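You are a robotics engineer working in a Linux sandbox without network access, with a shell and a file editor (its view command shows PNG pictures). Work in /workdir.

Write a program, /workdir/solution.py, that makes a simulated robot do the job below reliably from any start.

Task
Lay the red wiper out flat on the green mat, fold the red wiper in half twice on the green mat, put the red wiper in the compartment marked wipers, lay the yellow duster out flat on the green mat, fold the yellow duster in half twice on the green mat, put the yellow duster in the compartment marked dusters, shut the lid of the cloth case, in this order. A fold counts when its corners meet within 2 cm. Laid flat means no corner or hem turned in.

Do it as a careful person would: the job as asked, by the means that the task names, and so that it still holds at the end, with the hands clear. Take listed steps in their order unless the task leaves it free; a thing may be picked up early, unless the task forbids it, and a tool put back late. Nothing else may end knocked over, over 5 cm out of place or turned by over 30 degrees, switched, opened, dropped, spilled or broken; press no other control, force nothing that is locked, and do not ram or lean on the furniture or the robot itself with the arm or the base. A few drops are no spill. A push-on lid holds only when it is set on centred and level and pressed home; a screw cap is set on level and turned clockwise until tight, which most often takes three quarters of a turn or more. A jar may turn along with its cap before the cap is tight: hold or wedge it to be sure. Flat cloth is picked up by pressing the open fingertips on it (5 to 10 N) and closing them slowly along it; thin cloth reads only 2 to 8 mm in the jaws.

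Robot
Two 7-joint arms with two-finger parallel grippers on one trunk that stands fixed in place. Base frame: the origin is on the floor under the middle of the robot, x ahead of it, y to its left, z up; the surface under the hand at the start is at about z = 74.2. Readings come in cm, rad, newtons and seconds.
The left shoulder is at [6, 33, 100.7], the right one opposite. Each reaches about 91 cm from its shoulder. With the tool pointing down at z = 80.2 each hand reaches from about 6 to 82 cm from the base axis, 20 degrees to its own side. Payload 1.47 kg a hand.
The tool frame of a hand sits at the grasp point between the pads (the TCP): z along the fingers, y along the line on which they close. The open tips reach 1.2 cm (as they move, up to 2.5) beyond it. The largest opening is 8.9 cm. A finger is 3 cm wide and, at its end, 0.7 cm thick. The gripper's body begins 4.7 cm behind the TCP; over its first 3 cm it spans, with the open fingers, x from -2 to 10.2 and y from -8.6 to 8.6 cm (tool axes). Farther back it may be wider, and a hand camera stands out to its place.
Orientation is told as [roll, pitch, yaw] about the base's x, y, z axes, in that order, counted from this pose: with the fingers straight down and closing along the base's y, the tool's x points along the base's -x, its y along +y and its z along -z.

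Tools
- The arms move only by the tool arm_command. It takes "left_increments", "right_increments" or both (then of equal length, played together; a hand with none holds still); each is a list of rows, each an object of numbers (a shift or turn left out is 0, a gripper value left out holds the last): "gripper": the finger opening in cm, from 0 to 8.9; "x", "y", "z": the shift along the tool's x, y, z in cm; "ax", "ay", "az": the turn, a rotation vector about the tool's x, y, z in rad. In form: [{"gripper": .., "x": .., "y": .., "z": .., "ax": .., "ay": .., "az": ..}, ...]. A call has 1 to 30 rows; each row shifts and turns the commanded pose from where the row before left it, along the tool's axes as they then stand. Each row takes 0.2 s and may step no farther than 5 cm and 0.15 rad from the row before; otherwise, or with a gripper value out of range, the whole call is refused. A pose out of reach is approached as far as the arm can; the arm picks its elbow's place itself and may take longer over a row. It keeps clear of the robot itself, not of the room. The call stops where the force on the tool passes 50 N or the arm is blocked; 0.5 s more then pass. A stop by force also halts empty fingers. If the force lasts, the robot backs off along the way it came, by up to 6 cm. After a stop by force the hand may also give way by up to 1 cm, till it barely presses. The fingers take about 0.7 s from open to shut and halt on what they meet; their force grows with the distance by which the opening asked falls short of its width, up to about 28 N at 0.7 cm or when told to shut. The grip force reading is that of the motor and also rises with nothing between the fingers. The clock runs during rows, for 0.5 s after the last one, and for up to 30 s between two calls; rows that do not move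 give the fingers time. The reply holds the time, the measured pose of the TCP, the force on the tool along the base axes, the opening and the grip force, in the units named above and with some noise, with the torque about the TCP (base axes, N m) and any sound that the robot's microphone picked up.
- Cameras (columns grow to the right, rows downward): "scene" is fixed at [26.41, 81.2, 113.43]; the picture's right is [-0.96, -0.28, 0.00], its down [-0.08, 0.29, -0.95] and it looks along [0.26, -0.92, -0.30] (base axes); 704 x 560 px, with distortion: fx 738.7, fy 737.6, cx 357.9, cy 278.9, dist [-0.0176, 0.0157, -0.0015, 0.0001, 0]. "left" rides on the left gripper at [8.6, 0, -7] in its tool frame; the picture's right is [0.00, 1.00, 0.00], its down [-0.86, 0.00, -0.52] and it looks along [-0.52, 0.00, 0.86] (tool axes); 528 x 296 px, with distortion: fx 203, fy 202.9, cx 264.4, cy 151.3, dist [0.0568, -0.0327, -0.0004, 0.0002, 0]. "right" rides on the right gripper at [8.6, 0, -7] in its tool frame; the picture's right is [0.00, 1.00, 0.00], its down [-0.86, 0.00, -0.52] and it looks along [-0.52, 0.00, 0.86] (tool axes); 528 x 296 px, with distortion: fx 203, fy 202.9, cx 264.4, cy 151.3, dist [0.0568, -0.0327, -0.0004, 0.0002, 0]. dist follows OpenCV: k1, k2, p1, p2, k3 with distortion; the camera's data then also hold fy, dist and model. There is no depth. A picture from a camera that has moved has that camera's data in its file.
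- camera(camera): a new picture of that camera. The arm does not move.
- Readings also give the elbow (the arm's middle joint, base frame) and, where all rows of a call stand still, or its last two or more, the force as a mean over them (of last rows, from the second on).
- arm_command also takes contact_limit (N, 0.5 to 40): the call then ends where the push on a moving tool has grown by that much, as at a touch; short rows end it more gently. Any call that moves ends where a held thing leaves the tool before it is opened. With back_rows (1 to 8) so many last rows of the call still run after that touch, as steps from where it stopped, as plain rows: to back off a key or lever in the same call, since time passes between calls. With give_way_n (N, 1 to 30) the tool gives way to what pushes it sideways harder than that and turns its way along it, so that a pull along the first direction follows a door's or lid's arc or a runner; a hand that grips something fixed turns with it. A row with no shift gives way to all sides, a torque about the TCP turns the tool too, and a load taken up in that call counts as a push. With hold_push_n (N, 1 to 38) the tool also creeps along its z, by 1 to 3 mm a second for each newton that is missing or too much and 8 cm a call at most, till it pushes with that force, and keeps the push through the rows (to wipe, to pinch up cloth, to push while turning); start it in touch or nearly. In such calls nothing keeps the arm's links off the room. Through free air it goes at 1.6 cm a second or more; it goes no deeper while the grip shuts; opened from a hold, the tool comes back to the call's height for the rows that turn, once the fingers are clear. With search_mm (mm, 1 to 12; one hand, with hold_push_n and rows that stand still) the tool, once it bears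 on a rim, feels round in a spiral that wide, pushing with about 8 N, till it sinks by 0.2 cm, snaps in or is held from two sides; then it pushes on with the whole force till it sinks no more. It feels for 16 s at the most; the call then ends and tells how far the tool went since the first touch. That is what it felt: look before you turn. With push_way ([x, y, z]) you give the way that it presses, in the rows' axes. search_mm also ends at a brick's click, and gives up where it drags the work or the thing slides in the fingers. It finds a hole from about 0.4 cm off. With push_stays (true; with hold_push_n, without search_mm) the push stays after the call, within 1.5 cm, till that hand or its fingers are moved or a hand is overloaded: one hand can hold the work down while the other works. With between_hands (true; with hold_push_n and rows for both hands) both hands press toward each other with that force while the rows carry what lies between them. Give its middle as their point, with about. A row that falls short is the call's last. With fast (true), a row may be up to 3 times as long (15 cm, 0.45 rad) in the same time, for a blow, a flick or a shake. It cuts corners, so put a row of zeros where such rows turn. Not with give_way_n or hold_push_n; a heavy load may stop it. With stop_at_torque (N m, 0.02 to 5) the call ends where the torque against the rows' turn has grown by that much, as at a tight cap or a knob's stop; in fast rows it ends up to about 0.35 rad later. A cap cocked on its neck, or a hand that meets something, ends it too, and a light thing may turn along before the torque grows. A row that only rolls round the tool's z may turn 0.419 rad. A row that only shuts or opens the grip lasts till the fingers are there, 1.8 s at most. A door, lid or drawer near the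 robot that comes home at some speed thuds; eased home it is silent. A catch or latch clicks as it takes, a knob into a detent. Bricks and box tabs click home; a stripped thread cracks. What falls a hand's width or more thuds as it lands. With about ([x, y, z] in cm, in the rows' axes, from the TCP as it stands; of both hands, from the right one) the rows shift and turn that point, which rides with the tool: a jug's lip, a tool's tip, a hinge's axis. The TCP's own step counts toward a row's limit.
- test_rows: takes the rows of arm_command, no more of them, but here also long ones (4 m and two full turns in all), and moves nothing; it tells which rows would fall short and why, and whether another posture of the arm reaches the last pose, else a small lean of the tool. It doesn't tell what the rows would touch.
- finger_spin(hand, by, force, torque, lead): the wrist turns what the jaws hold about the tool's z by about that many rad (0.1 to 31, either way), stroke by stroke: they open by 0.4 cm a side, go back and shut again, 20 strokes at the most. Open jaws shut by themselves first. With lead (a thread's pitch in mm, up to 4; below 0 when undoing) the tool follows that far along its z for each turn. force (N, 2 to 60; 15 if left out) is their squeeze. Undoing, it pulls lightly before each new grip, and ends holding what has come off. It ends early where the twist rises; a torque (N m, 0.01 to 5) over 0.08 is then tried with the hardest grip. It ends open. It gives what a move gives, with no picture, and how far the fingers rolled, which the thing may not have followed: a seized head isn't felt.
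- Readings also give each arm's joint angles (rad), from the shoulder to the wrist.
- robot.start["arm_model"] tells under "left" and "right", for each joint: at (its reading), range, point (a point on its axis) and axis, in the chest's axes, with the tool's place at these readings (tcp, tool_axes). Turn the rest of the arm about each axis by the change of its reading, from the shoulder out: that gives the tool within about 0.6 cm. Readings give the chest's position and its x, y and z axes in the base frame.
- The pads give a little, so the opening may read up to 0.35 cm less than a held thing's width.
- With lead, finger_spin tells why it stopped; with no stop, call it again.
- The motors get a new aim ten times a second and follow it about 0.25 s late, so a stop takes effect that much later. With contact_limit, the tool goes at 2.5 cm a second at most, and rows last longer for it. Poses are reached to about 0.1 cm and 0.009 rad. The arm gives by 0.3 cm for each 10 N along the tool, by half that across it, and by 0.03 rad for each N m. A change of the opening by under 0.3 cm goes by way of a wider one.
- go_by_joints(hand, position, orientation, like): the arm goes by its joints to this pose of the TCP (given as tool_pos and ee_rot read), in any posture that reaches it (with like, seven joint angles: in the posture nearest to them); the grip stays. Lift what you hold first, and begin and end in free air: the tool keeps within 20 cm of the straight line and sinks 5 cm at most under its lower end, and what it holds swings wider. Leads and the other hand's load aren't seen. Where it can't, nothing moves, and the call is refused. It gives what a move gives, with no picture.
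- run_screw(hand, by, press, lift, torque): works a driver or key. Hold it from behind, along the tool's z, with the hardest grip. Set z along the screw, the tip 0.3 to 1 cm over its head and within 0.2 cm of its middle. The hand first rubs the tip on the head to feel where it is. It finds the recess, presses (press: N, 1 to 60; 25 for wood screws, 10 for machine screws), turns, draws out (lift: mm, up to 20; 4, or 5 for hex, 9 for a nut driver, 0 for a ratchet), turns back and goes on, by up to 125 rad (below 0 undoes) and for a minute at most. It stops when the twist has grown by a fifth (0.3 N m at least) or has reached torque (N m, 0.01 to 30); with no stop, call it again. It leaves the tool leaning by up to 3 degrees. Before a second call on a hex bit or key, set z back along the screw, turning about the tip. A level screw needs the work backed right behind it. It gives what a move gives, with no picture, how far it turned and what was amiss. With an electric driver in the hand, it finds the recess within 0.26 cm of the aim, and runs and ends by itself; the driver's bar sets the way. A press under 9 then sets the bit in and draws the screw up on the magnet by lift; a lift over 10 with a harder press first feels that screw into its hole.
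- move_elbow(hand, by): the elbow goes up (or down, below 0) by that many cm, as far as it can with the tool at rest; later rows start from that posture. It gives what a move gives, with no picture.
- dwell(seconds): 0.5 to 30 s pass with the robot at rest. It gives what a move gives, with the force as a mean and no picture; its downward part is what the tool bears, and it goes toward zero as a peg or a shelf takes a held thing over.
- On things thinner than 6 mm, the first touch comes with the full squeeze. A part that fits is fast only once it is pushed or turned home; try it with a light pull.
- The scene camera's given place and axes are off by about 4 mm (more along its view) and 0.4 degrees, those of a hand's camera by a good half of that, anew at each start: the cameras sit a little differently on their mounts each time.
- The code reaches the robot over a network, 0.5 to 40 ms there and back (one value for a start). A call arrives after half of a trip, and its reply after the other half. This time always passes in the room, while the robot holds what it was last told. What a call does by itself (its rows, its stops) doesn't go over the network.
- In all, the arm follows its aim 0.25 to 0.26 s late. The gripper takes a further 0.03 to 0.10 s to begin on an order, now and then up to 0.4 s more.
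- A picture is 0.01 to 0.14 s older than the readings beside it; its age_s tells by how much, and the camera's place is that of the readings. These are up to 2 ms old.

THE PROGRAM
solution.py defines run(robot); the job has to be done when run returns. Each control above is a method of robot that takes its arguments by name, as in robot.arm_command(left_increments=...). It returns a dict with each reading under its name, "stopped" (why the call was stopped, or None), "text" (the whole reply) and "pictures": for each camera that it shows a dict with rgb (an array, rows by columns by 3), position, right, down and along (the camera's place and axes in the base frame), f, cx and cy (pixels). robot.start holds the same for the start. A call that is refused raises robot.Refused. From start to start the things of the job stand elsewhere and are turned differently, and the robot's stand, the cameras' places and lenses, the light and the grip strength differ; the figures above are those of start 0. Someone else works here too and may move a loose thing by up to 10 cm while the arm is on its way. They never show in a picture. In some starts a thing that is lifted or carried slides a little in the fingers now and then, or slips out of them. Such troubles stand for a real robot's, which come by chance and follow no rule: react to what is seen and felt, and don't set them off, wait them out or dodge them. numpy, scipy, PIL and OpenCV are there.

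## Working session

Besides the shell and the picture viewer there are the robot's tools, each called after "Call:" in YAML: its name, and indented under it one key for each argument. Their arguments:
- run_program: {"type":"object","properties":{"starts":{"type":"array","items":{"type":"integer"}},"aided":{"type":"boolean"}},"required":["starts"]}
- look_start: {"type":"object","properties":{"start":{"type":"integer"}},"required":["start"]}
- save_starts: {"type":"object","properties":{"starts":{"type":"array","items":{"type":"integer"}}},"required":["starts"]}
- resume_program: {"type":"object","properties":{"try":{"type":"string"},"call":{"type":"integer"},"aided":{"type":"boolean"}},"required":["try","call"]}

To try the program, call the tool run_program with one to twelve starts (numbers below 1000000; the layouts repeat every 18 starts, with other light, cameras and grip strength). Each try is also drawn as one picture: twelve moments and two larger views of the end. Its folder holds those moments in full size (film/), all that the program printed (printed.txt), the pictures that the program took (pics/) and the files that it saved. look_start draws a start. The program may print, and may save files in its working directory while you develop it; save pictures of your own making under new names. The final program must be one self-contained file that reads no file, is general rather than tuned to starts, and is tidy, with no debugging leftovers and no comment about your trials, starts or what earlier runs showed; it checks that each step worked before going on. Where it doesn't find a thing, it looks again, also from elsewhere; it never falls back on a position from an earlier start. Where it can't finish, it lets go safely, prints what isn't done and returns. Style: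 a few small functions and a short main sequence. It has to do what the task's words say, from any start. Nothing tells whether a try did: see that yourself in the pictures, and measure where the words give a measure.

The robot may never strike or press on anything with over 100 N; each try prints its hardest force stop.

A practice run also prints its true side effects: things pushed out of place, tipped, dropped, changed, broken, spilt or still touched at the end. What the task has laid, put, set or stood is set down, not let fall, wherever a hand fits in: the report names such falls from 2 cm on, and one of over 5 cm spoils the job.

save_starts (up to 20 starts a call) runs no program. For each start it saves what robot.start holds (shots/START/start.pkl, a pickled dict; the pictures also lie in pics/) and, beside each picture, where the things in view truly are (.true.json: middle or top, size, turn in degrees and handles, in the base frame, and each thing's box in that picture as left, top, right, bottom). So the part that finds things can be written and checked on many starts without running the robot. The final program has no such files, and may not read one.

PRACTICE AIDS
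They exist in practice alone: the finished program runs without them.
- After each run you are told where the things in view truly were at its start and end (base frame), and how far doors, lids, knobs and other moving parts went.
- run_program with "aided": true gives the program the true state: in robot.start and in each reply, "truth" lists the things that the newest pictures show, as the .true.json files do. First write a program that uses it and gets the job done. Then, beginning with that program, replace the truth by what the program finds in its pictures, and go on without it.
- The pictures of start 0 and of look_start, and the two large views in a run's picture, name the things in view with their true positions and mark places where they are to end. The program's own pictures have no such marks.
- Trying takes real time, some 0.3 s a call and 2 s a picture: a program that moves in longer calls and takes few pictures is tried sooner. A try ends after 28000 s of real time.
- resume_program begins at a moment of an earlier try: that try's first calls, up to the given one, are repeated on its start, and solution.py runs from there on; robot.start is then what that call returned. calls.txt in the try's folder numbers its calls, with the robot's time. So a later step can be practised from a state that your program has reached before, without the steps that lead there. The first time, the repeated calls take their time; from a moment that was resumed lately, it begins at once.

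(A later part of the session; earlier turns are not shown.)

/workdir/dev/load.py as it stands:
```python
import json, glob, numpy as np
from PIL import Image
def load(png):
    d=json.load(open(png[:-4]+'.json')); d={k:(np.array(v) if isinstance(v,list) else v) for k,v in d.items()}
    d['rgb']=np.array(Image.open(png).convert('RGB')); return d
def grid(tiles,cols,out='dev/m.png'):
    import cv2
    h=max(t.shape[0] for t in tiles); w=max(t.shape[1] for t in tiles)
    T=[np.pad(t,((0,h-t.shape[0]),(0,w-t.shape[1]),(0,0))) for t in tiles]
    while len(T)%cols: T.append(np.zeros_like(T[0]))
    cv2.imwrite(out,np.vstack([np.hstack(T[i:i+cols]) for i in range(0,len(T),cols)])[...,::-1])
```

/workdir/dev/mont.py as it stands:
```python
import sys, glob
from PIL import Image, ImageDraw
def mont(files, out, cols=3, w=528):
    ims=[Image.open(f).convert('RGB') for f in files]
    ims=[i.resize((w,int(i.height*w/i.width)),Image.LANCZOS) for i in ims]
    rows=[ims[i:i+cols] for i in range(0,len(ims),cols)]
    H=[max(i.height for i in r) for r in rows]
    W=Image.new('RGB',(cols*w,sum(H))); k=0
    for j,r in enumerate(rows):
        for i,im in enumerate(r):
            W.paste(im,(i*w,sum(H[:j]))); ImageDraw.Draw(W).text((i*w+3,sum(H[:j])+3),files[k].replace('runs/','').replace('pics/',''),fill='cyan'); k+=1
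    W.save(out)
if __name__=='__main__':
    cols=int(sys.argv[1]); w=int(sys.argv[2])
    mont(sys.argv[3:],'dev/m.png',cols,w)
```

```bash
cd /workdir; cat dev/e9.py dev/lab.py dev/e15.py dev/e16.py
```

```text
STYLE = 'UD'[START // 2 % 2]
BACK = [0.0, 0.8, 1.6][START // 4 % 3]
def across(o, t, q):
    u = unit(q - t); n = np.array([-u[1], u[0]]); return n if n @ (o.middle - t) > 0 else -n

def pair_for(o, t, q):
    n = across(o, t, q); spots = [(o.seat(a, n, PINCH), n) for a in (t, q)]
    return min((best_pair(grasps('left', *a), grasps('right', *b)) for a, b in (spots, spots[::-1])), key=lambda x: x[0])

def choose_side(o, drawn, held):
    corners = o.corners(); last = min(c.point @ drawn for c in corners); options = []
    for t in corners:
        for q in corners:
            d = np.linalg.norm(t.point - q.point)
            if not 18 < d < 1.2*SIDE or t.point @ drawn > min(q.point @ drawn, last + 6): continue
            out, short = o.straying(t.point, q.point)
            cost = abs(d - SIDE)/4 + out/2 + short/2 + abs(t.angle - np.pi/2)*1.5 + abs(q.angle - np.pi/2) + (t.point @ drawn - last)/4
            cost += 1.0 * any(np.linalg.norm(q.point - p) < 8 for p in held)
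            more, goals = pair_for(o, t.point, q.point)
            if goals: options.append((cost + more, goals, d))
    return min(options, key=lambda x: x[0], default=(None, None, None))

def fold(rig, goals, colour, side, other, layers):
    """side: the held side's two corners (left first looking outward); other: the opposite ones."""
    out = unit(side.mean(0) - other.mean(0))
    if not pinch(rig, goals): log('fold pinch failed'); return False
    base = {h: rig.where(h) for h in goals}
    def moved(a, b, flip=False):
        res = {}
        for h, p in base.items():
            u, v = unit(a[1]-a[0]), unit(b[1]-b[0]); turn = wrapped(bearing(v) - bearing(u))
            d = p[:2] - a.mean(0); t, s = d @ u, cross(u, d)
            res[h] = pose(b.mean(0) + t*v + (-s if flip else s)*np.array([-v[1], v[0]]), p[2], p[3] + turn)
        return res
    if STYLE == 'U':
        shift = {h: p - [*(7.4*out), 0, 0, 0, 0] for h, p in base.items()}
        if not draw(rig, shift, out, [(7, 8), (8, 18), (8, 28), (6.5, 24.5), (-6, 14), (-17.6, 5.5), (-12, 7.5), (-6, 7)]): log('fold lost'); return False
        hand = np.mean([rig.where(h)[:2] for h in goals], 0)
        seen = corners_ahead([rig.look(h) for h in goals], colour, hand + 4*out, out, 0.15 + layers)
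        log('ahead', seen, 'expected', side - 7.4*out)
        if seen is None: return False
        return set_down(rig, goals, moved(side, seen), out, layers + 0.2)
    last = moved(side, other, True)
    stages = [(0.2, 7.5), (0.5, 9.3), (0.8, 7), (1, 2.5), (1, 0.5 + layers)]
    if not carry(rig, {h: [pose(p[:2] + s*(last[h] - p)[:2], TABLE + TIP + z, p[3] + s*(last[h] - p)[3]) for s, z in stages] for h, p in base.items()}, 12): log('fold lost'); return False
    rig.grip(goals, 2.5); rise(rig, goals, 4)
    [rig.look(h) for h in goals]
    rig.move({h: [pose(p[:2] + 3.5*out, TABLE + TIP + z, p[3]) for z in (4, 0.5 + layers)] for h, p in last.items()}, 10, grip=0.2)
    smooth_off(rig, {h: Grasp(g.pose, -g.side) for h, g in goals.items()}, 8.8, 3.0)
    return True

def run(robot):
    robot, rig, mat = setup(robot)
    colour = ['red', 'yellow'][START % 2]
    def see(hand, xy, d=50):
        v = rig.look_down(hand, np.array(xy), d, height=TABLE+14); o = Outline(v, colour, mat[1]-33); log('outline', o.area, o.whole, o.middle, o.sides()); return o
    def away(hand):
        if np.linalg.norm(rig.where(hand)[:3] - rest(hand, mat)[:3]) > 3: rig.travel({hand: rest(hand, mat)}, CLEAR)
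    def sense_of(o):
        l, r = rig.where('left')[:2], rig.where('right')[:2]
        return -1 if cross(l - r, o.middle - r) < 0 else 1
    c = np.array([np.clip(52, mat[0]-4, mat[0]+3), np.clip(0, mat[1]-3, mat[1]+2)])
    end = np.array([min(mat[0] + 17, 65), min(mat[1] + 15, 14)]); direction = way(0.7)
    eye, other = HANDS if c[1] > 0 else HANDS[::-1]
    def open_up(o, origin):
        for attempt in range(4):
            tips_ = sorted(o.corners(), key=lambda k: -np.linalg.norm(k.point - origin) + 6*abs(k.angle - np.pi/2))
            first = next(min(g, key=lambda g: ease('left', g.pose)) for g in (grasps('left', o.seat(t.point, t.inward, 4.8), t.inward) for t in tips_) if g)
            if not (pinch(rig, {'left': first}, 4.8) and drag_out(rig, 'left', end, direction, bearing(direction) + np.pi/2)):
                log('drag failed'); let_go(rig, ['left']); o = see('left', (o.middle + c)/2, 54); origin = o.middle; continue
            o = see('right', end - 20*direction + [4, -4], 46); origin = end
            length = np.linalg.norm(o.edge - end, axis=1).max(); log('kite', length)
            options = []
            for q in o.corners(widest=2.8):
                d = np.linalg.norm(q.point - end)
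                if d > 19:
                    n = across(o, q.point, end)
                    more, goals = best_pair([Grasp(rig.where('left'), first.side)], grasps('right', o.seat(q.point, n, PINCH), n))
                    if goals: options.append((more - abs(cross(direction, q.point - end))/3 + abs(d - 25)/4 + 2*abs(q.angle - np.pi/2), goals, q))
            if options:
                _, goals, q = min(options, key=lambda x: x[0]); log('kink', q.point, q.angle)
                if pinch(rig, {'right': goals['right']}): return goals
                let_go(rig, ['right'])
            let_go(rig, ['left']); away('right'); o = see('left', c)
    def flaws(o):
        f = o.frame(); return np.array([np.linalg.norm(o.edge - p, axis=1).min() for p in f]).round(1), np.linalg.norm(f - np.roll(f, 1, 0), axis=1).round(1)
    o = see('left', mat + [0 if colour == 'red' else 8, 38])
    goals = open_up(o, o.middle); sense = 1; flats = 0
    for k in range(7):
        if not goals: return
        ok = lay_out(rig, goals, c, sense, SIDE + 3); log('laid', ok)
        held = [rig.where(h)[:2] for h in HANDS]
        if not ok: let_go(rig, HANDS)
        for retry in range(3):
            away(other); o = see(eye, c + [1, 0], 42)
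            if o.area > 740:
                f = o.frame(); f = f[np.argsort(f[:, 0] * sense)]; flats += 1
                log('frame', *flaws(o))
                if flats >= 3 or (flaws(o)[0].max() < 0.9 and flaws(o)[1].min() > 28.8): flats = 9; break
                cost, goals = pair_for(o, f[0], f[1])
            else:
                if k == 6: return
                cost, goals, d = choose_side(o, np.array([sense, 0.]), held); log('side', cost, d)
            if not goals: 
                away('right'); goals = open_up(o, o.middle); sense = 1; break
            if pinch(rig, goals): sense = sense_of(o); break
            log('pinch failed'); smooth_off(rig, goals); goals = None
        if flats == 9: break
    else: return
    def sides_of(o, out):
        f = o.frame(); f = f[np.argsort(-(f @ out))]
        return [p[np.argsort(-cross(out, p))] for p in (f[:2], f[2:])]
    log('FOLD1', STYLE)
    side, far = sides_of(o, np.array([-1., 0]))
    if not fold(rig, pair_for(o, *side)[1], colour, side, far, 0): return
    away(other); o = see(eye, c + [1, 0], 30); log('frame', *flaws(o))
    log('FOLD2')
    side, far = sides_of(o, np.array([0, 1. if STYLE == 'U' else -1.])); n = across(o, *side)
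    g = min(grasps(eye, side.mean(0) + (PINCH/2 + 1.3)*n, n), key=lambda g: ease(eye, g.pose))
    if not fold(rig, {eye: g}, colour, side, far, 0.3): return
    o = see(eye, o.middle + [0, 0 if STYLE == 'U' else 7], 26); log('frame', *flaws(o)); away('left')
    log('STOW')
    side, far = sides_of(o, np.array([0, 1.])); n = across(o, *side)
    g = min(grasps('right', side.mean(0) + (5/2 + 1.3)*n, n), key=lambda g: ease('right', g.pose))
    if not pinch(rig, {'right': g}, 5.0): log('stow pinch failed'); return
    spot = mat + [-2, -47] + [-9.5 if colour == 'red' else 9.5, 0]; here = rig.where('right'); hd = here[3] + wrapped(-np.pi/2 - bearing(n))
    carry(rig, {'right': [here + [0, 0, 16, 0, 0, 0]]}); robot.camera(camera='scene')
    carry(rig, {'right': [pose(spot + [0, -3], TABLE + TIP + 18, hd)]})
    base = {'right': pose(spot + [0, 0.5], 0, hd)}
    draw(rig, base, np.array([0, 1.]), [(-6.5, 15), (-6.5, 9.5), (0.5, 2.6), (0, 1.4)], 8)
    smooth_off(rig, {'right': g}, 5.0, 3.0)
    rig.look_down('right', spot + [0, 4], 30, height=TABLE+14)
def slide(rig, starts, shifts, force=4.0):
    rig.travel({h: p + [0, 0, 5, 0, 0, 0] for h, p in starts.items()}, TABLE + 12, grip=0.3)
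    rig.move({h: [p] for h, p in starts.items()}, speed=10)
    n = int(max(np.linalg.norm(s) for s in shifts.values()) / 0.6) + 1
    rows = {h: [{}] * 3 + [row_between(p, p + [*(shifts[h] / n), 0, 0, 0, 0], None)] * n + [{}] for h, p in starts.items()}
    rig.command(rows, hold_push_n=force)
    rise(rig, starts, 6, speed=10)

class Lab:
    def __init__(self, robot, colour, mat):
        self.robot = Spy(robot); self.rig = Rig(self.robot); self.rig.state = self.robot.dwell(seconds=0.5); self.colour = colour; self.mat = np.array(mat, float)
    def away(self, hand):
        if np.linalg.norm(self.rig.where(hand)[:3] - rest(hand, self.mat)[:3]) > 3: self.rig.travel({hand: rest(hand, self.mat)}, CLEAR)
    def see(self, hand, xy, d=42):
        self.away(HANDS[hand == 'left'])
        v = self.rig.look_down(hand, np.array(xy, float), d, height=TABLE+14); o = Outline(v, self.colour, self.mat[1]-33)
        f = o.frame(); log('outline', o.area, o.whole, o.middle, o.sides(), 'frame', f, 'deficit', np.array([np.linalg.norm(o.edge - p, axis=1).min() for p in f])); return o
    def snap(self, cam='scene'):
        self.robot.camera(camera=cam)

def ordered(o, out):
    """frame corners: [[out-side left, out-side right], [other left, other right]] (left = +y or as seen looking along out)"""
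    f = o.frame(); f = f[np.argsort(-(f @ out))]
    return np.array([p[np.argsort(-cross(out, p))] for p in (f[:2], f[2:])])

def pinch_mid(rig, poses, opening=4.0, force=7.0):
    rig.travel({h: p + [0, 0, 6, 0, 0, 0] for h, p in poses.items()}, TABLE + 14, grip=opening)
    rig.move({h: [p] for h, p in poses.items()}, speed=15)
    stroke(rig, {h: Grasp(p, 0) for h, p in poses.items()}, opening, 0, force)
    rise(rig, poses, 2.5, speed=5, grip=0)
    log('  grip', [(rig.opening(h), rig.state[h + '_grip_force']) for h in poses])
    return holding(rig, poses)

class Pair:
    """both hands side by side, jaws along `angle`; z = fingertip height. facing: +1 camera outside"""
    def __init__(self, centre, angle, span, lean=0.0, facing=(1, 1)):
        self.span, self.lean, self.angle, self.centre = span, lean, angle, centre
        self.offset = {h: turnable(h, centre + s*span/2*way(angle + np.pi/2), angle - s*f*np.pi/2) - angle for h, s, f in zip(HANDS, (1, -1), facing)}
    def at(self, centre, angle, z):
        across = way(angle + np.pi/2)
        return {h: pose(centre + s*(self.span/2 + TIP*np.sin(self.lean))*across, TABLE + TIP + z, angle + self.offset[h], -s*self.lean*across) for h, s in zip(HANDS, (1, -1))}
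    def path(self, stages):
        ps = [self.at(*s) for s in stages]; return {h: [p[h] for p in ps] for h in HANDS}

def hang_and_lay(L, P, goal, turn, low=0.6, snaps=True, sense=1, knock=True):
    rig = L.rig; centre = P.centre
    a0 = P.angle; a1 = a0 + turn; u = sense*way(a1)
    carry(rig, P.path([(centre, a0, 8), (centre, a0, 16.5)]), 10)
    if snaps: L.snap()
    carry(rig, P.path([(centre + (goal - 10*u - centre)*s, a0 + turn*s, 16.5) for s in (0.33, 0.67, 1)]), 8)
    carry(rig, P.path([(goal + d*u, a1, z) for d, z in [(-8, 12), (-2, 7), (4, 2), (6, low)]]), 10)
    rig.grip(HANDS, 1.5 + low/2)
    rig.move(P.path([(goal + d*u, a1, z) for d, z in ([(9, low + 0.7), (10, 8)] if knock else [(6, low + 6)])]), 6)
def run(robot):
    L = Lab(robot, 'yellow', [58.8, -14]); rig = L.rig; X = np.array([1., 0])
    hd = {'left': -np.pi/2, 'right': np.pi/2}
    def P(h, xy, z=PINCH_Z): return pose(xy, z, turnable(h, xy, hd[h]))
    o = L.see('right', [55, -12])
    far, near = ordered(o, X)
    slide(rig, {h: P(h, p + [2.0, -s*2.5]) for h, p, s in zip(HANDS, near, (1, -1))}, {h: np.array([-6.5, 0]) for h in HANDS}, 6)
    o = L.see('right', [49, -12])
    far, near = ordered(o, X); mid = (far + near)/2; ahead = way(bearing(mid[0] - mid[1]) - np.pi/2)
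    c = mid.mean(0) - 1.15*ahead; span = np.linalg.norm(mid[0] - mid[1]) - 4
    P = Pair(c, bearing(ahead), span, 0, (-1, 1))
    if not pinch_mid(rig, P.at(c, P.angle, 0.3)): return
    L.snap('right')
    goal = np.array([54., -10]); turn = np.radians(60)
    hang_and_lay(L, P, goal, turn, snaps=False)
    o = L.see('right', goal + [2, 0], 38)
    u = way(bearing(ahead) + turn); fold, raw = ordered(o, u)
    O, E = fold.mean(0), raw.mean(0); u = unit(O - E); a, b = O - 1.5*u, E + 1.6*u
    ahead = way(bearing(u) - np.pi/2); c = (a + b)/2; span = np.linalg.norm(a - b); log('span', span)
    P = Pair(c, bearing(ahead), span, 0.2); ps = P.at(c, P.angle, 0.7)
    rig.travel({h: p + [0, 0, 2, 0, 0, 0] for h, p in ps.items()}, TABLE + 14, grip=4.0); L.snap('right'); L.snap('left')
    rig.move({h: [p] for h, p in ps.items()}, speed=15)
    stroke(rig, {h: Grasp(p, 0) for h, p in ps.items()}, 4.0, 0, 8.0)
    rise(rig, ps, 2.5, speed=5, grip=0)
    L.snap('right'); L.snap('left')
    if not holding(rig, HANDS): return
    hang_and_lay(L, P, goal, -P.angle, 0.9, knock=False)
    o = L.see('right', goal, 26); L.snap()
def run(robot):
    L = Lab(robot, 'yellow', [58.8, -14]); rig = L.rig
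    goal = np.array([54., -10])
    o = L.see('right', goal + [2, 0], 38)
    fold, raw = ordered(o, way(1.05))
    O, E = fold.mean(0), raw.mean(0); u = unit(O - E)
    a, b = O - 0.6*u, E - 0.7*u
    c = (a + b)/2; span = np.linalg.norm(a - b); log('span', span)
    P = Pair(c, bearing(u) - np.pi/2, span, 0.0); ps = P.at(c, P.angle, 0.4)
    p = ps['right'] + [*(2.8*u), 0, 0, 0, 0]
    rig.travel({'right': p + [0, 0, 3, 0, 0, 0]}, TABLE + 12, grip=4.0); rig.move({'right': [p]}, 10)
    rig.command({'right': [{}]*3 + [row_between(p, p + [*(0.4*u), 0, 0, 0, 0], None)]*6 + [{}]}, hold_push_n=5)
    rise(rig, ['right'], 1.5, speed=6)
    rig.travel({h: p + [0, 0, 1, 0, 0, 0] for h, p in ps.items()}, TABLE + 5, grip=4.0); L.snap('right'); L.snap('left')
    rig.move({h: [p] for h, p in ps.items()}, speed=15)
    stroke(rig, {h: Grasp(p, 0) for h, p in ps.items()}, 4.0, 0, 8.0)
    rise(rig, ps, 2.5, speed=5, grip=0)
    L.snap('right'); L.snap('left')
    if not holding(rig, HANDS): return
    hang_and_lay(L, P, goal, -P.angle, 0.9)
    o = L.see('right', goal, 26); L.snap()
```

View /workdir/start0/pics/000_scene.png

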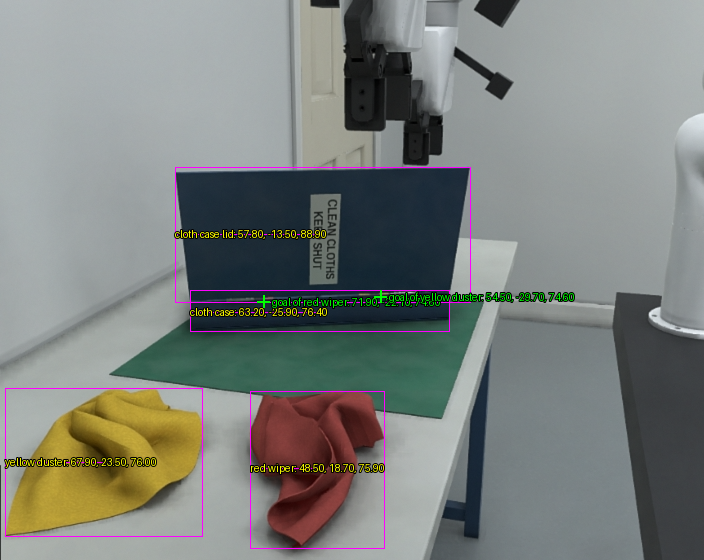

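```bash
cd /workdir; cat runs/019_start9/log.txt | cut -c1-260; ls runs/019_start9 runs/019_start9/pics; tail -30 runs/019_start9/calls.txt | cut -c1-200; cat dev/show.sh dev/close.py dev/truths.py; nproc
```

```text
#1 t=264.1 real=2 l:[40.21, 25.95, 110.2] f=[0.5, 0.5, 0.3] w=1.76 j7=0.236 r:[48.32, -9.95, 96.69] f=[0.3, -0.5, 0.6] w=8.85 j7=0.747 
#2 t=265.4 real=4 r:[50.21, -9.99, 102.68] f=[-0.3, -0.4, 0.5] w=8.85 j7=0.67 
#3 pic ['pics/143_right.png']
outline 436.4 True [54.25, -10.02] [14.8, 29.85] frame [[37.59, -8.79], [63.26, -23.74], [70.58, -11.28], [45.44, 3.62]] deficit [0.82, 0.55, 0.11, 0.08]
span 14.66
#4 t=270.7 real=13 r:[51.65, -14.49, 80.11] f=[0.1, -0.1, 0.4] w=4.01 j7=2.48 
#5 t=271.6 real=16 r:[51.4, -14.45, 77.05] f=[0.1, -0.2, 0.5] w=4.01 j7=2.491 
#6 t=274.1 real=34 r:[52.71, -12.48, 76.83] f=[-1.6, -3.2, 5.8] w=4.01 j7=2.524 
#7 t=275.0 real=40 r:[52.66, -12.38, 78.06] f=[0.4, -0.3, -0.3] w=4.01 j7=2.524 
#8 t=278.3 real=51 l:[57.87, -4.21, 78.13] f=[-0.4, -0.4, 0.4] w=3.95 j7=1.681 r:[50.12, -16.9, 78.1] f=[-0.9, 0.5, 0.2] w=4.01 j7=2.452 
#9 pic ['pics/150_right.png']
#10 pic ['pics/151_left.png']
#11 t=279.0 real=58 l:[57.73, -4.38, 77.21] f=[-0.5, 1.6, 0.0] w=3.95 j7=1.684 r:[50.08, -16.84, 77.19] f=[-0.1, -0.5, 0.4] w=4.01 j7=2.44 
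#12 t=288.5 real=131 l:[57.85, -4.49, 76.88] f=[0.1, 1.3, 8.5] w=0.77 j7=1.682 r:[50.16, -16.73, 76.82] f=[-1.6, -0.3, 8.8] w=0.32 j7=2.438 
#13 t=290.2 real=147 l:[57.64, -4.35, 78.67] f=[0.4, -0.6, -0.1] w=0.2 j7=1.681 r:[50.05, -16.84, 78.82] f=[0.3, 0.2, -0.3] w=0.27 j7=2.447 
#14 pic ['pics/155_right.png']
#15 pic ['pics/156_left.png']
#16 t=292.5 real=169 l:[57.7, -4.34, 93.33] f=[-0.1, -1.0, 0.5] w=0.2 j7=1.67 r:[50.05, -16.9, 93.13] f=[0.4, 0.8, -0.6] w=0.27 j7=2.464 
#17 pic ['pics/158_scene.png']
#18 t=294.8 real=190 l:[43.95, -2.7, 92.99] f=[-0.1, -0.1, 0.9] w=0.2 j7=2.33 r:[43.96, -17.32, 93.28] f=[0.3, -0.2, -0.5] w=0.27 j7=1.97 
#19 t=298.0 real=220 l:[60.1, -2.55, 77.7] f=[-0.8, 0.6, 1.5] w=0.2 j7=2.142 r:[59.94, -17.29, 77.59] f=[0.4, 1.0, -1.0] w=0.27 j7=1.808 
#20 t=298.9 real=228 l:[60.02, -2.59, 77.66] f=[0.2, 0.6, -0.8] w=1.92 j7=2.143 r:[59.94, -17.3, 77.59] f=[-0.2, 0.0, 0.4] w=1.99 j7=1.808 
#21 t=301.2 real=240 l:[64.04, -2.61, 84.75] f=[-0.2, 0.9, 0.2] w=1.92 j7=2.115 r:[63.95, -17.32, 84.67] f=[0.8, -0.6, 0.1] w=1.99 j7=1.805 
#22 t=305.7 real=246 l:[40.12, 25.97, 110.35] f=[-0.5, -0.2, 0.3] w=1.92 j7=0.264 
#23 t=309.5 real=252 r:[48.23, -10.05, 90.8] f=[0.1, -0.2, 0.6] w=8.86 j7=0.82 
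#24 pic ['pics/166_right.png']
outline 225.16 True [55.21, -8.65] [15.23, 15.28] frame [[46.84, -15.16], [61.79, -16.97], [63.47, -2.43], [48.83, -0.12]] deficit [1.33, 0.31, 0.6, 0.45]
#25 pic ['pics/167_scene.png']
runs/019_start9:
calls.txt
film
film.png
log.txt
pics
printed.txt
solution.py

runs/019_start9/pics:
140_right.json
140_right.png
143_right.json
143_right.png
150_right.json
150_right.png
151_left.json
151_left.png
155_right.json
155_right.png
156_left.json
156_left.png
158_scene.json
158_scene.png
166_right.json
166_right.png
167_scene.json
167_scene.png
101 259.4 s arm_command
102 261.8 s arm_command
103 264.7 s arm_command
104 267.0 s arm_command
105 263.1 s camera
106 264.1 s dwell
107 265.4 s arm_command
108 265.4 s camera
109 270.7 s arm_command
110 271.6 s arm_command
111 274.1 s arm_command
112 275.0 s arm_command
113 278.3 s arm_command
114 278.3 s camera
115 278.3 s camera
116 279.0 s arm_command
117 288.5 s arm_command
118 290.2 s arm_command
119 290.2 s camera
120 290.2 s camera
121 292.5 s arm_command
122 292.5 s camera
123 294.8 s arm_command
124 298.0 s arm_command
125 298.9 s arm_command
126 301.2 s arm_command
127 305.7 s arm_command
128 309.5 s arm_command
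129 309.5 s camera
130 309.6 s camera
#!/bin/bash
# show.sh RUNDIR [cols] [w] : montage of all pictures named in the log
cd /workdir; python3 dev/mont.py ${2:-3} ${3:-528} $(grep -o "pics/[0-9a-z_]*.png" runs/$1/log.txt | sed "s#^#runs/$1/#")
# close.py pics... : top view (25 px/cm) in the hand's frame around the TCP; grid lines 1 cm apart near TCP
import sys
exec(open('dev/load.py').read());exec(open('dev/p1_core.py').read())
def close(f, z=TABLE+0.15, sc=25, X=(-7,5), Y=17):
    v=View(load(f)); c=v.camera
    ty=c['right']; tx=-0.86*c['down']-0.52*c['along']; tx=unit(tx); tz=np.cross(tx,ty)
    tcp=c['position']-8.6*tx+7*tz
    tip=tcp+2.5*tz; a=unit(tx[:2]); b=unit(ty[:2])
    s,t=np.arange(X[1],X[0],-1/sc),np.arange(-Y,Y,1/sc)
    P=np.dstack([tip[:2]+s[:,None,None]*a+t[:,None]*b,np.full((len(s),len(t)),z)])
    im=np.dstack([v.sample(c['rgb'][...,i],P) for i in range(3)]); im=np.uint8(np.clip(im*1.2,0,255)).copy()
    for k in (-1.5,0,1.5): cv2.line(im,(int((Y-1)*sc),int((X[1]-k)*sc)),(int((Y+1)*sc),int((X[1]-k)*sc)),(0,0,255),1)
    cv2.putText(im,f[5:]+' tip %.2f %.2f %.2f'%tuple(tip),(2,12),0,.4,(255,255,255))
    return im
if __name__=='__main__': grid([close(f) for f in sys.argv[1:]],2)
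import json,pickle
for s in range(18):
    th={}
    for c in ['scene','left','right']:
        for t in json.load(open(f'shots/{s}/pics/000_{c}.true.json'))['things']:
            th[t['name']]=t
    st=pickle.load(open(f'shots/{s}/start.pkl','rb'))
    print('==',s, st['left_tool_pos'],st['right_tool_pos'],st['chest position'], st['scene']['position'] if 'scene' in st else st['pictures']['scene']['position'])
    for n,t in sorted(th.items()):
        print('  ',n,{k:v for k,v in t.items() if k not in('name','box','moves','tilt')})
2
```

```bash
cd /workdir; python3 - <<'E'
import cv2
a=cv2.imread('runs/019_start9/pics/166_right.png'); b=cv2.imread('runs/019_start9/pics/167_scene.png')
a=cv2.resize(a[20:280,130:400],None,fx=3.2,fy=3.2,interpolation=cv2.INTER_CUBIC)
cv2.imwrite('dev/m.png',a); cv2.imwrite('dev/m1.png',b)
E
python3 dev/truths.py | grep -v lid | cut -c1-200 | awk 'NR<=400' | grep -E "==|case|mat" | cut -c1-170 | head -80
```

```text
== 0 [41.86, 19.73, 108.67] [44.29, -13.39, 101.21] [-0.0, 0.01, 100.7] [ 26.41  81.2  113.43]
   cloth case {'centre': [63.2, -25.9, 76.4], 'size': [19.4, 38.4, 4.5], 'yaw': 113.0, 'foot_top_z': [74.2, 78.7]}
   green mat {'top': [58.7, -14.0, 74.2], 'size': [42.0, 42.5], 'yaw': -90.0}
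== 1 [41.27, 20.95, 107.11] [43.56, -15.63, 103.5] [-0.01, -0.02, 100.72] [ -22.85 -166.85  125.58]
   cloth case {'centre': [42.3, -40.1, 76.4], 'size': [19.4, 38.4, 4.5], 'yaw': -8.0, 'foot_top_z': [74.0, 78.8]}
   green mat {'top': [53.8, -9.0, 74.2], 'size': [42.0, 42.5], 'yaw': -90.0}
== 2 [46.71, 42.21, 107.71] [46.18, 2.94, 100.87] [-0.0, 0.0, 100.7] [ 28.84 106.38 121.5 ]
   cloth case {'centre': [52.8, -31.1, 76.2], 'size': [19.4, 38.4, 4.5], 'yaw': -106.0, 'foot_top_z': [74.0, 78.5]}
   green mat {'top': [43.8, 11.0, 74.2], 'size': [42.0, 42.5], 'yaw': -90.0}
== 3 [47.87, 23.71, 99.38] [43.11, -16.92, 105.95] [0.01, 0.01, 100.71] [  5.49 -94.69 109.49]
   cloth case {'centre': [44.5, -21.9, 76.4], 'size': [19.4, 38.4, 4.5], 'yaw': -28.0, 'foot_top_z': [74.2, 78.7]}
   green mat {'top': [43.8, -14.0, 74.2], 'size': [42.0, 42.5], 'yaw': -90.0}
== 4 [42.68, 17.89, 100.21] [42.65, -17.96, 100.33] [-0.0, -0.0, 100.7] [ 58.83  86.31 129.91]
   cloth case {'centre': [67.1, -35.4, 76.4], 'size': [19.4, 38.4, 4.5], 'yaw': -155.0, 'foot_top_z': [74.0, 78.8]}
   green mat {'top': [53.8, -9.0, 74.2], 'size': [42.0, 42.5], 'yaw': -90.0}
== 5 [41.53, 20.39, 102.44] [43.48, -15.94, 105.71] [-0.01, -0.02, 100.72] [ 44.84  83.37 126.16]
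   cloth case {'centre': [66.0, -20.1, 76.4], 'size': [19.4, 38.4, 4.5], 'yaw': 20.0, 'foot_top_z': [74.2, 78.7]}
   green mat {'top': [58.8, -14.0, 74.2], 'size': [42.0, 42.5], 'yaw': -90.0}
== 6 [41.79, 19.88, 107.66] [36.93, -13.02, 109.04] [-0.0, 0.01, 100.71] [ 65.41  81.9  124.07]
   green mat {'top': [58.8, -14.0, 74.2], 'size': [42.0, 42.5], 'yaw': -90.0}
== 7 [48.5, 22.37, 100.05] [43.71, -15.21, 103.86] [0.01, 0.01, 100.68] [ 70.91  85.57 131.25]
   cloth case {'centre': [58.5, -40.7, 76.4], 'size': [19.4, 38.4, 4.5], 'yaw': 154.0, 'foot_top_z': [74.0, 78.7]}
   green mat {'top': [48.8, -4.0, 74.2], 'size': [42.0, 42.5], 'yaw': -90.0}
== 8 [42.02, 19.39, 103.17] [44.66, -12.18, 103.45] [-0.01, -0.01, 100.68] [ 14.46 -84.76 128.85]
   cloth case {'centre': [45.8, -26.4, 76.4], 'size': [19.4, 38.4, 4.5], 'yaw': 5.0, 'foot_top_z': [74.2, 78.7]}
   green mat {'top': [48.8, -9.0, 74.2], 'size': [42.0, 42.5], 'yaw': -90.0}
== 9 [45.89, 23.67, 107.17] [44.23, -13.62, 103.52] [0.01, -0.01, 100.69] [  2.45  73.04 115.82]
   cloth case {'centre': [74.3, -22.8, 76.4], 'size': [19.4, 38.4, 4.5], 'yaw': -167.0, 'foot_top_z': [74.2, 78.7]}
   green mat {'top': [58.8, -14.0, 74.2], 'size': [42.0, 42.5], 'yaw': -90.0}
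== 10 [54.63, 36.43, 99.91] [46.18, -3.12, 98.22] [-0.02, -0.01, 100.7] [ -1.39 120.45 119.35]
   cloth case {'centre': [50.3, -10.0, 76.4], 'size': [19.4, 38.4, 4.5], 'yaw': 29.0, 'foot_top_z': [74.2, 78.7]}
   green mat {'top': [53.7, -4.0, 74.2], 'size': [42.0, 42.5], 'yaw': -90.0}
== 11 [51.15, 31.98, 99.3] [43.51, -15.85, 102.91] [0.0, 0.0, 100.69] [   3.35 -131.7   142.14]
   cloth case {'centre': [57.8, -45.7, 76.2], 'size': [19.4, 38.4, 4.5], 'yaw': 86.0, 'foot_top_z': [74.0, 78.5]}
   green mat {'top': [48.8, -4.0, 74.2], 'size': [42.0, 42.5], 'yaw': -90.0}
== 12 [38.86, 25.09, 106.55] [45.58, -8.14, 103.08] [0.01, 0.0, 100.71] [ 66.44 127.18 131.25]
   cloth case {'centre': [62.2, -30.7, 76.4], 'size': [19.4, 38.4, 4.5], 'yaw': 172.0, 'foot_top_z': [74.0, 78.8]}
   green mat {'top': [48.8, -4.0, 74.2], 'size': [42.0, 42.5], 'yaw': -90.0}
== 13 [42.56, 18.17, 106.37] [44.92, -11.15, 104.57] [-0.01, 0.01, 100.71] [ -4.63 -84.86 130.17]
   cloth case {'centre': [61.5, -39.2, 76.4], 'size': [19.4, 38.4, 4.5], 'yaw': 7.0, 'foot_top_z': [74.0, 78.7]}
   green mat {'top': [58.8, -4.0, 74.2], 'size': [42.0, 42.5], 'yaw': -90.0}
== 14 [36.99, 27.84, 109.08] [44.95, -10.98, 103.69] [0.0, -0.02, 100.7] [  62.47 -106.79  128.96]
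   green mat {'top': [53.7, 1.0, 74.2], 'size': [42.0, 42.5], 'yaw': -90.0}
== 15 [43.15, 16.75, 100.59] [42.56, -18.16, 102.63] [0.0, 0.02, 100.71] [ 45.85  86.4  113.99]
   cloth case {'centre': [55.3, -23.7, 76.4], 'size': [19.4, 38.4, 4.5], 'yaw': 174.0, 'foot_top_z': [74.2, 78.7]}
== 16 [41.23, 21.04, 101.82] [44.19, -13.8, 105.67] [-0.01, -0.02, 100.7] [ 16.41  81.64 106.09]
   cloth case {'centre': [59.7, -20.8, 76.4], 'size': [19.4, 38.4, 4.5], 'yaw': -70.0, 'foot_top_z': [74.2, 78.7]}
   green mat {'top': [58.8, -14.0, 74.2], 'size': [42.0, 42.5], 'yaw': -90.0}
== 17 [48.24, 22.88, 100.57] [43.38, -16.14, 106.47] [-0.0, -0.01, 100.72] [ 64.11  84.41 109.04]
   cloth case {'centre': [63.0, -31.4, 76.4], 'size': [19.4, 38.4, 4.5], 'yaw': -133.0, 'foot_top_z': [74.2, 78.7]}
   green mat {'top': [58.8, -14.0, 74.2], 'size': [42.0, 42.5], 'yaw': -90.0}
```

View /workdir/dev/m.png

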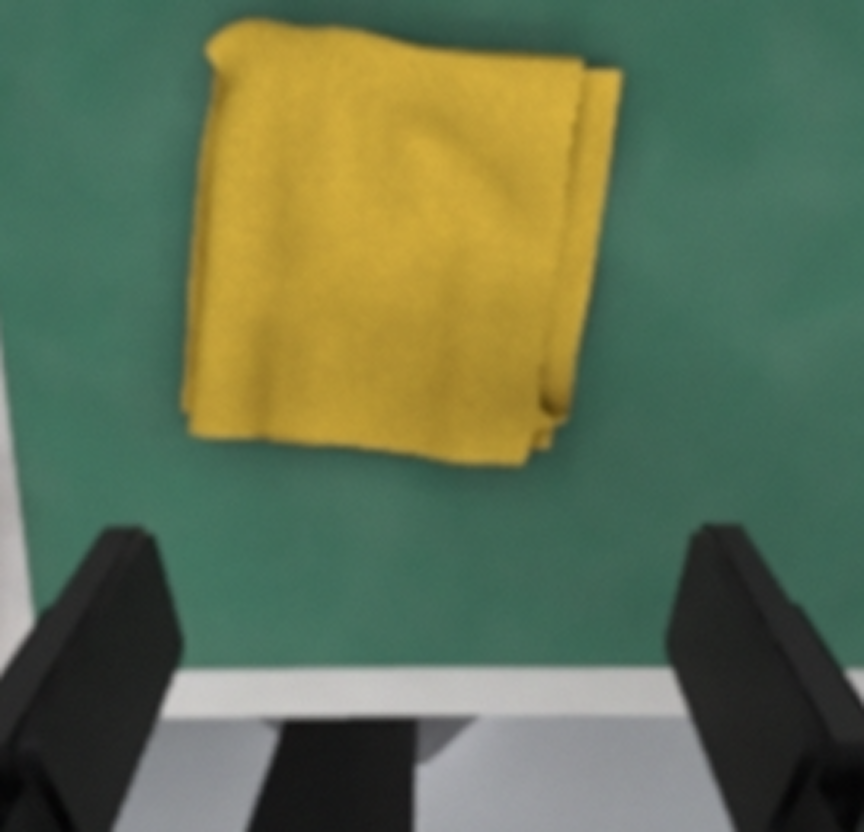

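```bash
cd /workdir; python3 dev/close.py runs/019_start9/pics/150_right.png runs/019_start9/pics/151_left.png runs/019_start9/pics/155_right.png runs/019_start9/pics/156_left.png; cp dev/m.png dev/m1.png; python3 dev/mont.py 2 700 runs/019_start9/pics/143_right.png runs/019_start9/pics/150_right.png runs/019_start9/pics/155_right.png runs/019_start9/pics/158_scene.png
```

```text
(no output)
```

View /workdir/dev/m1.png

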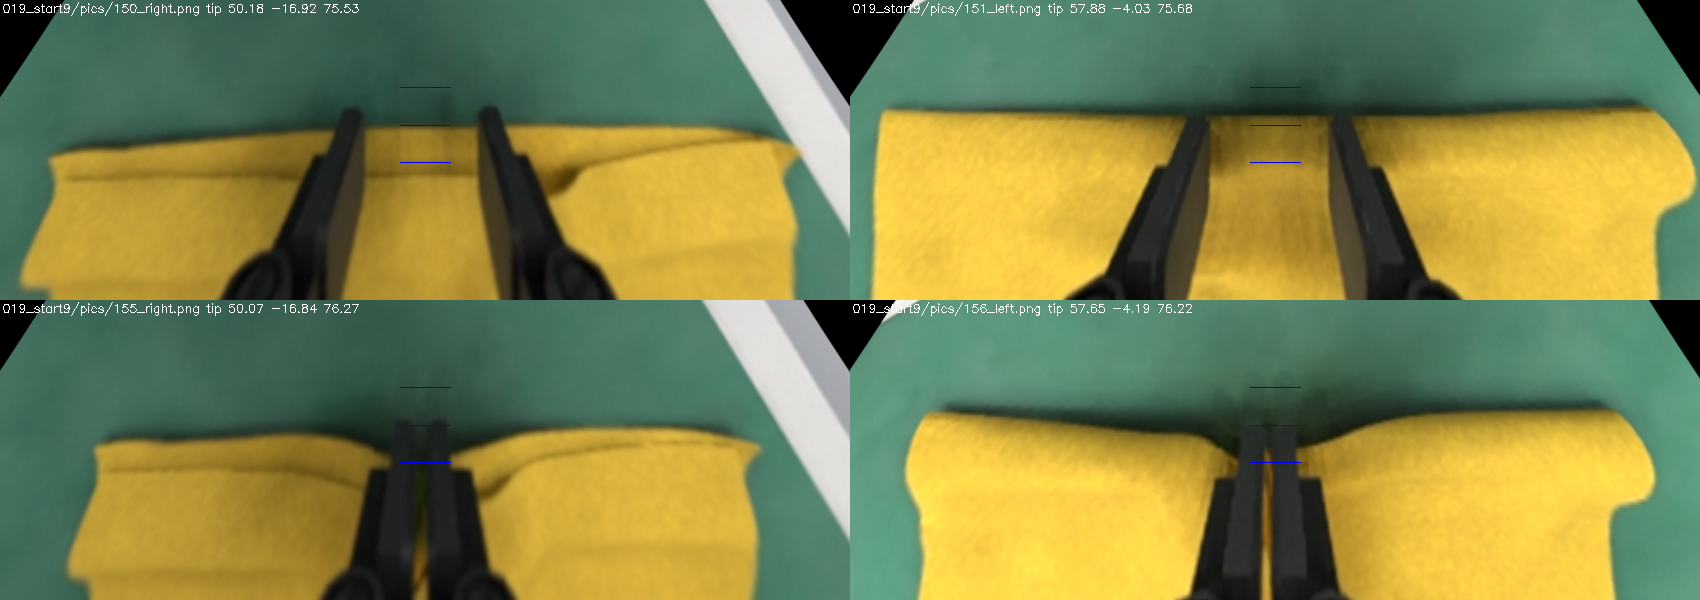

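View /workdir/dev/m.png

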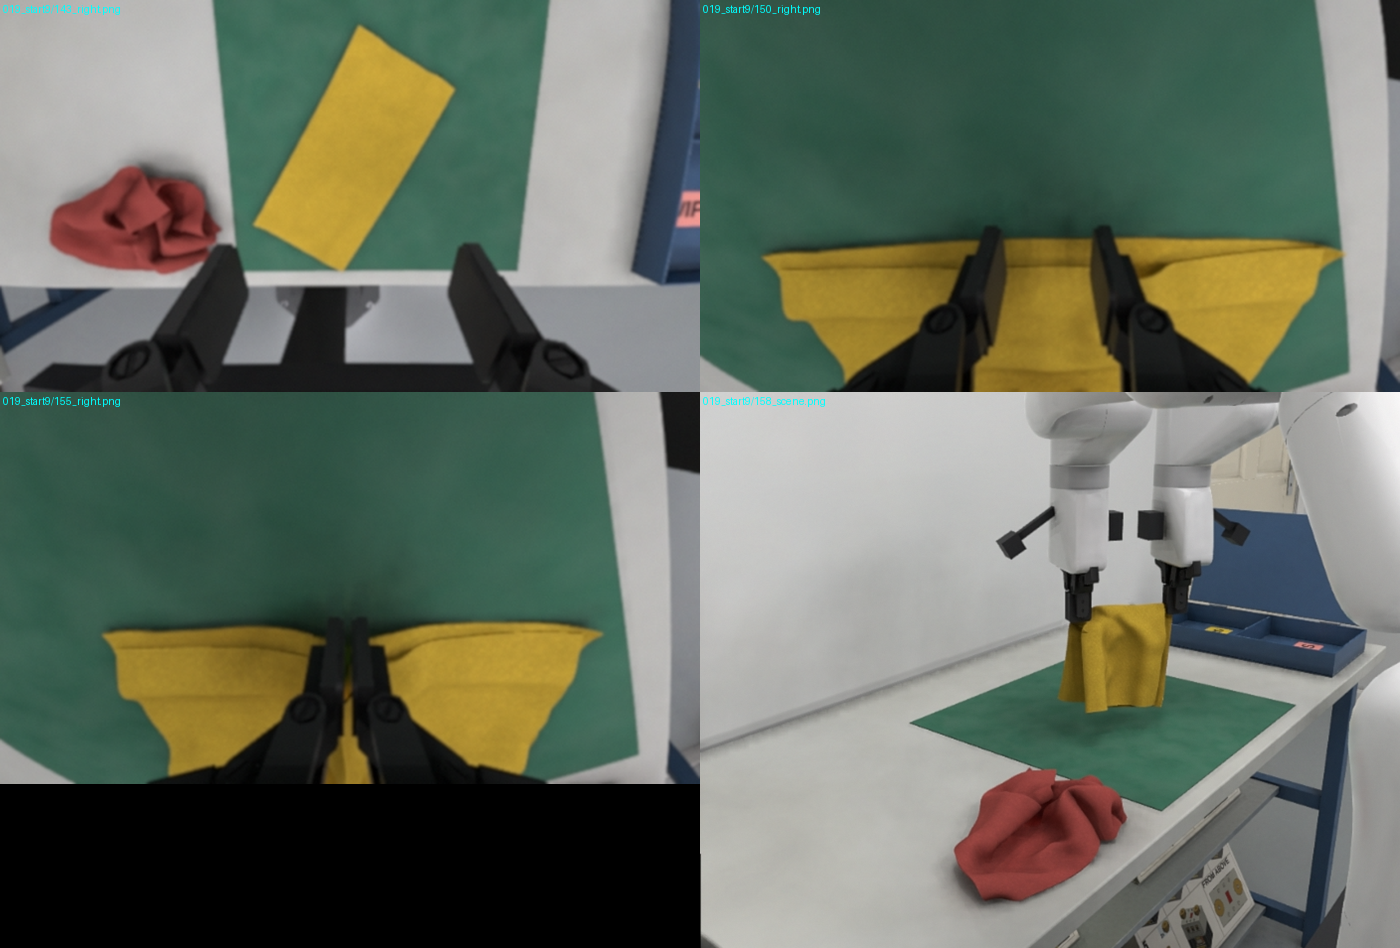

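```bash
cd /workdir
python3 - <<'E'
import json,numpy as np
for s in range(18):
    th={}
    for c in ['scene','left','right']:
        for t in json.load(open(f'shots/{s}/pics/000_{c}.true.json'))['things']:
            th[t['name']]=t
    m=np.array(th['green mat']['top'][:2]) if 'green mat' in th else np.array([58.8,-14])
    out=[s,m.tolist()]
    for n in ('red wiper','yellow duster'):
        if n in th:
            t=th[n]; c=np.array(t.get('corners'))[:,:2]-m
            out+= [n[0],c.min(0).round(0).tolist(),c.max(0).round(0).tolist()]
    print(*out)
print(th['red wiper'])
E
```

```text
0 [58.7, -14.0] r [-15.0, 25.0] [-3.0, 47.0] y [1.0, 29.0] [15.0, 52.0]
1 [53.8, -9.0] r [-14.0, 24.0] [-4.0, 46.0] y [5.0, 27.0] [20.0, 52.0]
2 [43.8, 11.0] r [-17.0, 25.0] [-5.0, 47.0] y [6.0, 25.0] [19.0, 47.0]
3 [43.8, -14.0] r [-18.0, 26.0] [-0.0, 52.0] y [7.0, 33.0] [17.0, 55.0]
4 [53.8, -9.0] r [-16.0, 31.0] [-5.0, 53.0] y [1.0, 25.0] [18.0, 48.0]
5 [58.8, -14.0] r [-18.0, 32.0] [-9.0, 56.0] y [5.0, 30.0] [15.0, 52.0]
6 [58.8, -14.0] r [-16.0, 32.0] [-2.0, 54.0] y [2.0, 24.0] [16.0, 46.0]
7 [48.8, -4.0] r [-15.0, 30.0] [-4.0, 50.0] y [4.0, 23.0] [20.0, 41.0]
8 [48.8, -9.0] r [-22.0, 28.0] [-6.0, 50.0] y [4.0, 28.0] [17.0, 49.0]
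9 [58.8, -14.0] r [-20.0, 22.0] [-7.0, 45.0] y [0.0, 27.0] [14.0, 49.0]
10 [53.7, -4.0] r [-20.0, 24.0] [-3.0, 51.0] y [2.0, 26.0] [16.0, 51.0]
11 [48.8, -4.0] r [-22.0, 24.0] [-5.0, 46.0] y [5.0, 24.0] [17.0, 44.0]
12 [48.8, -4.0] r [-17.0, 22.0] [-4.0, 46.0] y [4.0, 33.0] [18.0, 54.0]
13 [58.8, -4.0] r [-19.0, 28.0] [-6.0, 50.0] y [4.0, 31.0] [14.0, 54.0]
14 [53.7, 1.0] r [-18.0, 26.0] [-7.0, 48.0] y [9.0, 28.0] [19.0, 51.0]
15 [58.8, -14.0] r [-27.0, 28.0] [-15.0, 55.0] y [-10.0, 26.0] [4.0, 48.0]
16 [58.8, -14.0] r [-17.0, 30.0] [-5.0, 52.0] y [6.0, 30.0] [16.0, 54.0]
17 [58.8, -14.0] r [-23.0, 32.0] [-6.0, 56.0] y [8.0, 28.0] [18.0, 49.0]
{'name': 'red wiper', 'centre': [45.5, 27.3, 75.8], 'corners': [[35.9, 25.9, 74.1], [41.8, 18.0, 76.0], [52.8, 36.4, 74.8], [48.7, 42.1, 74.6]], 'top_z': 79.7, 'box': [450, 32, 550, 133]}
```

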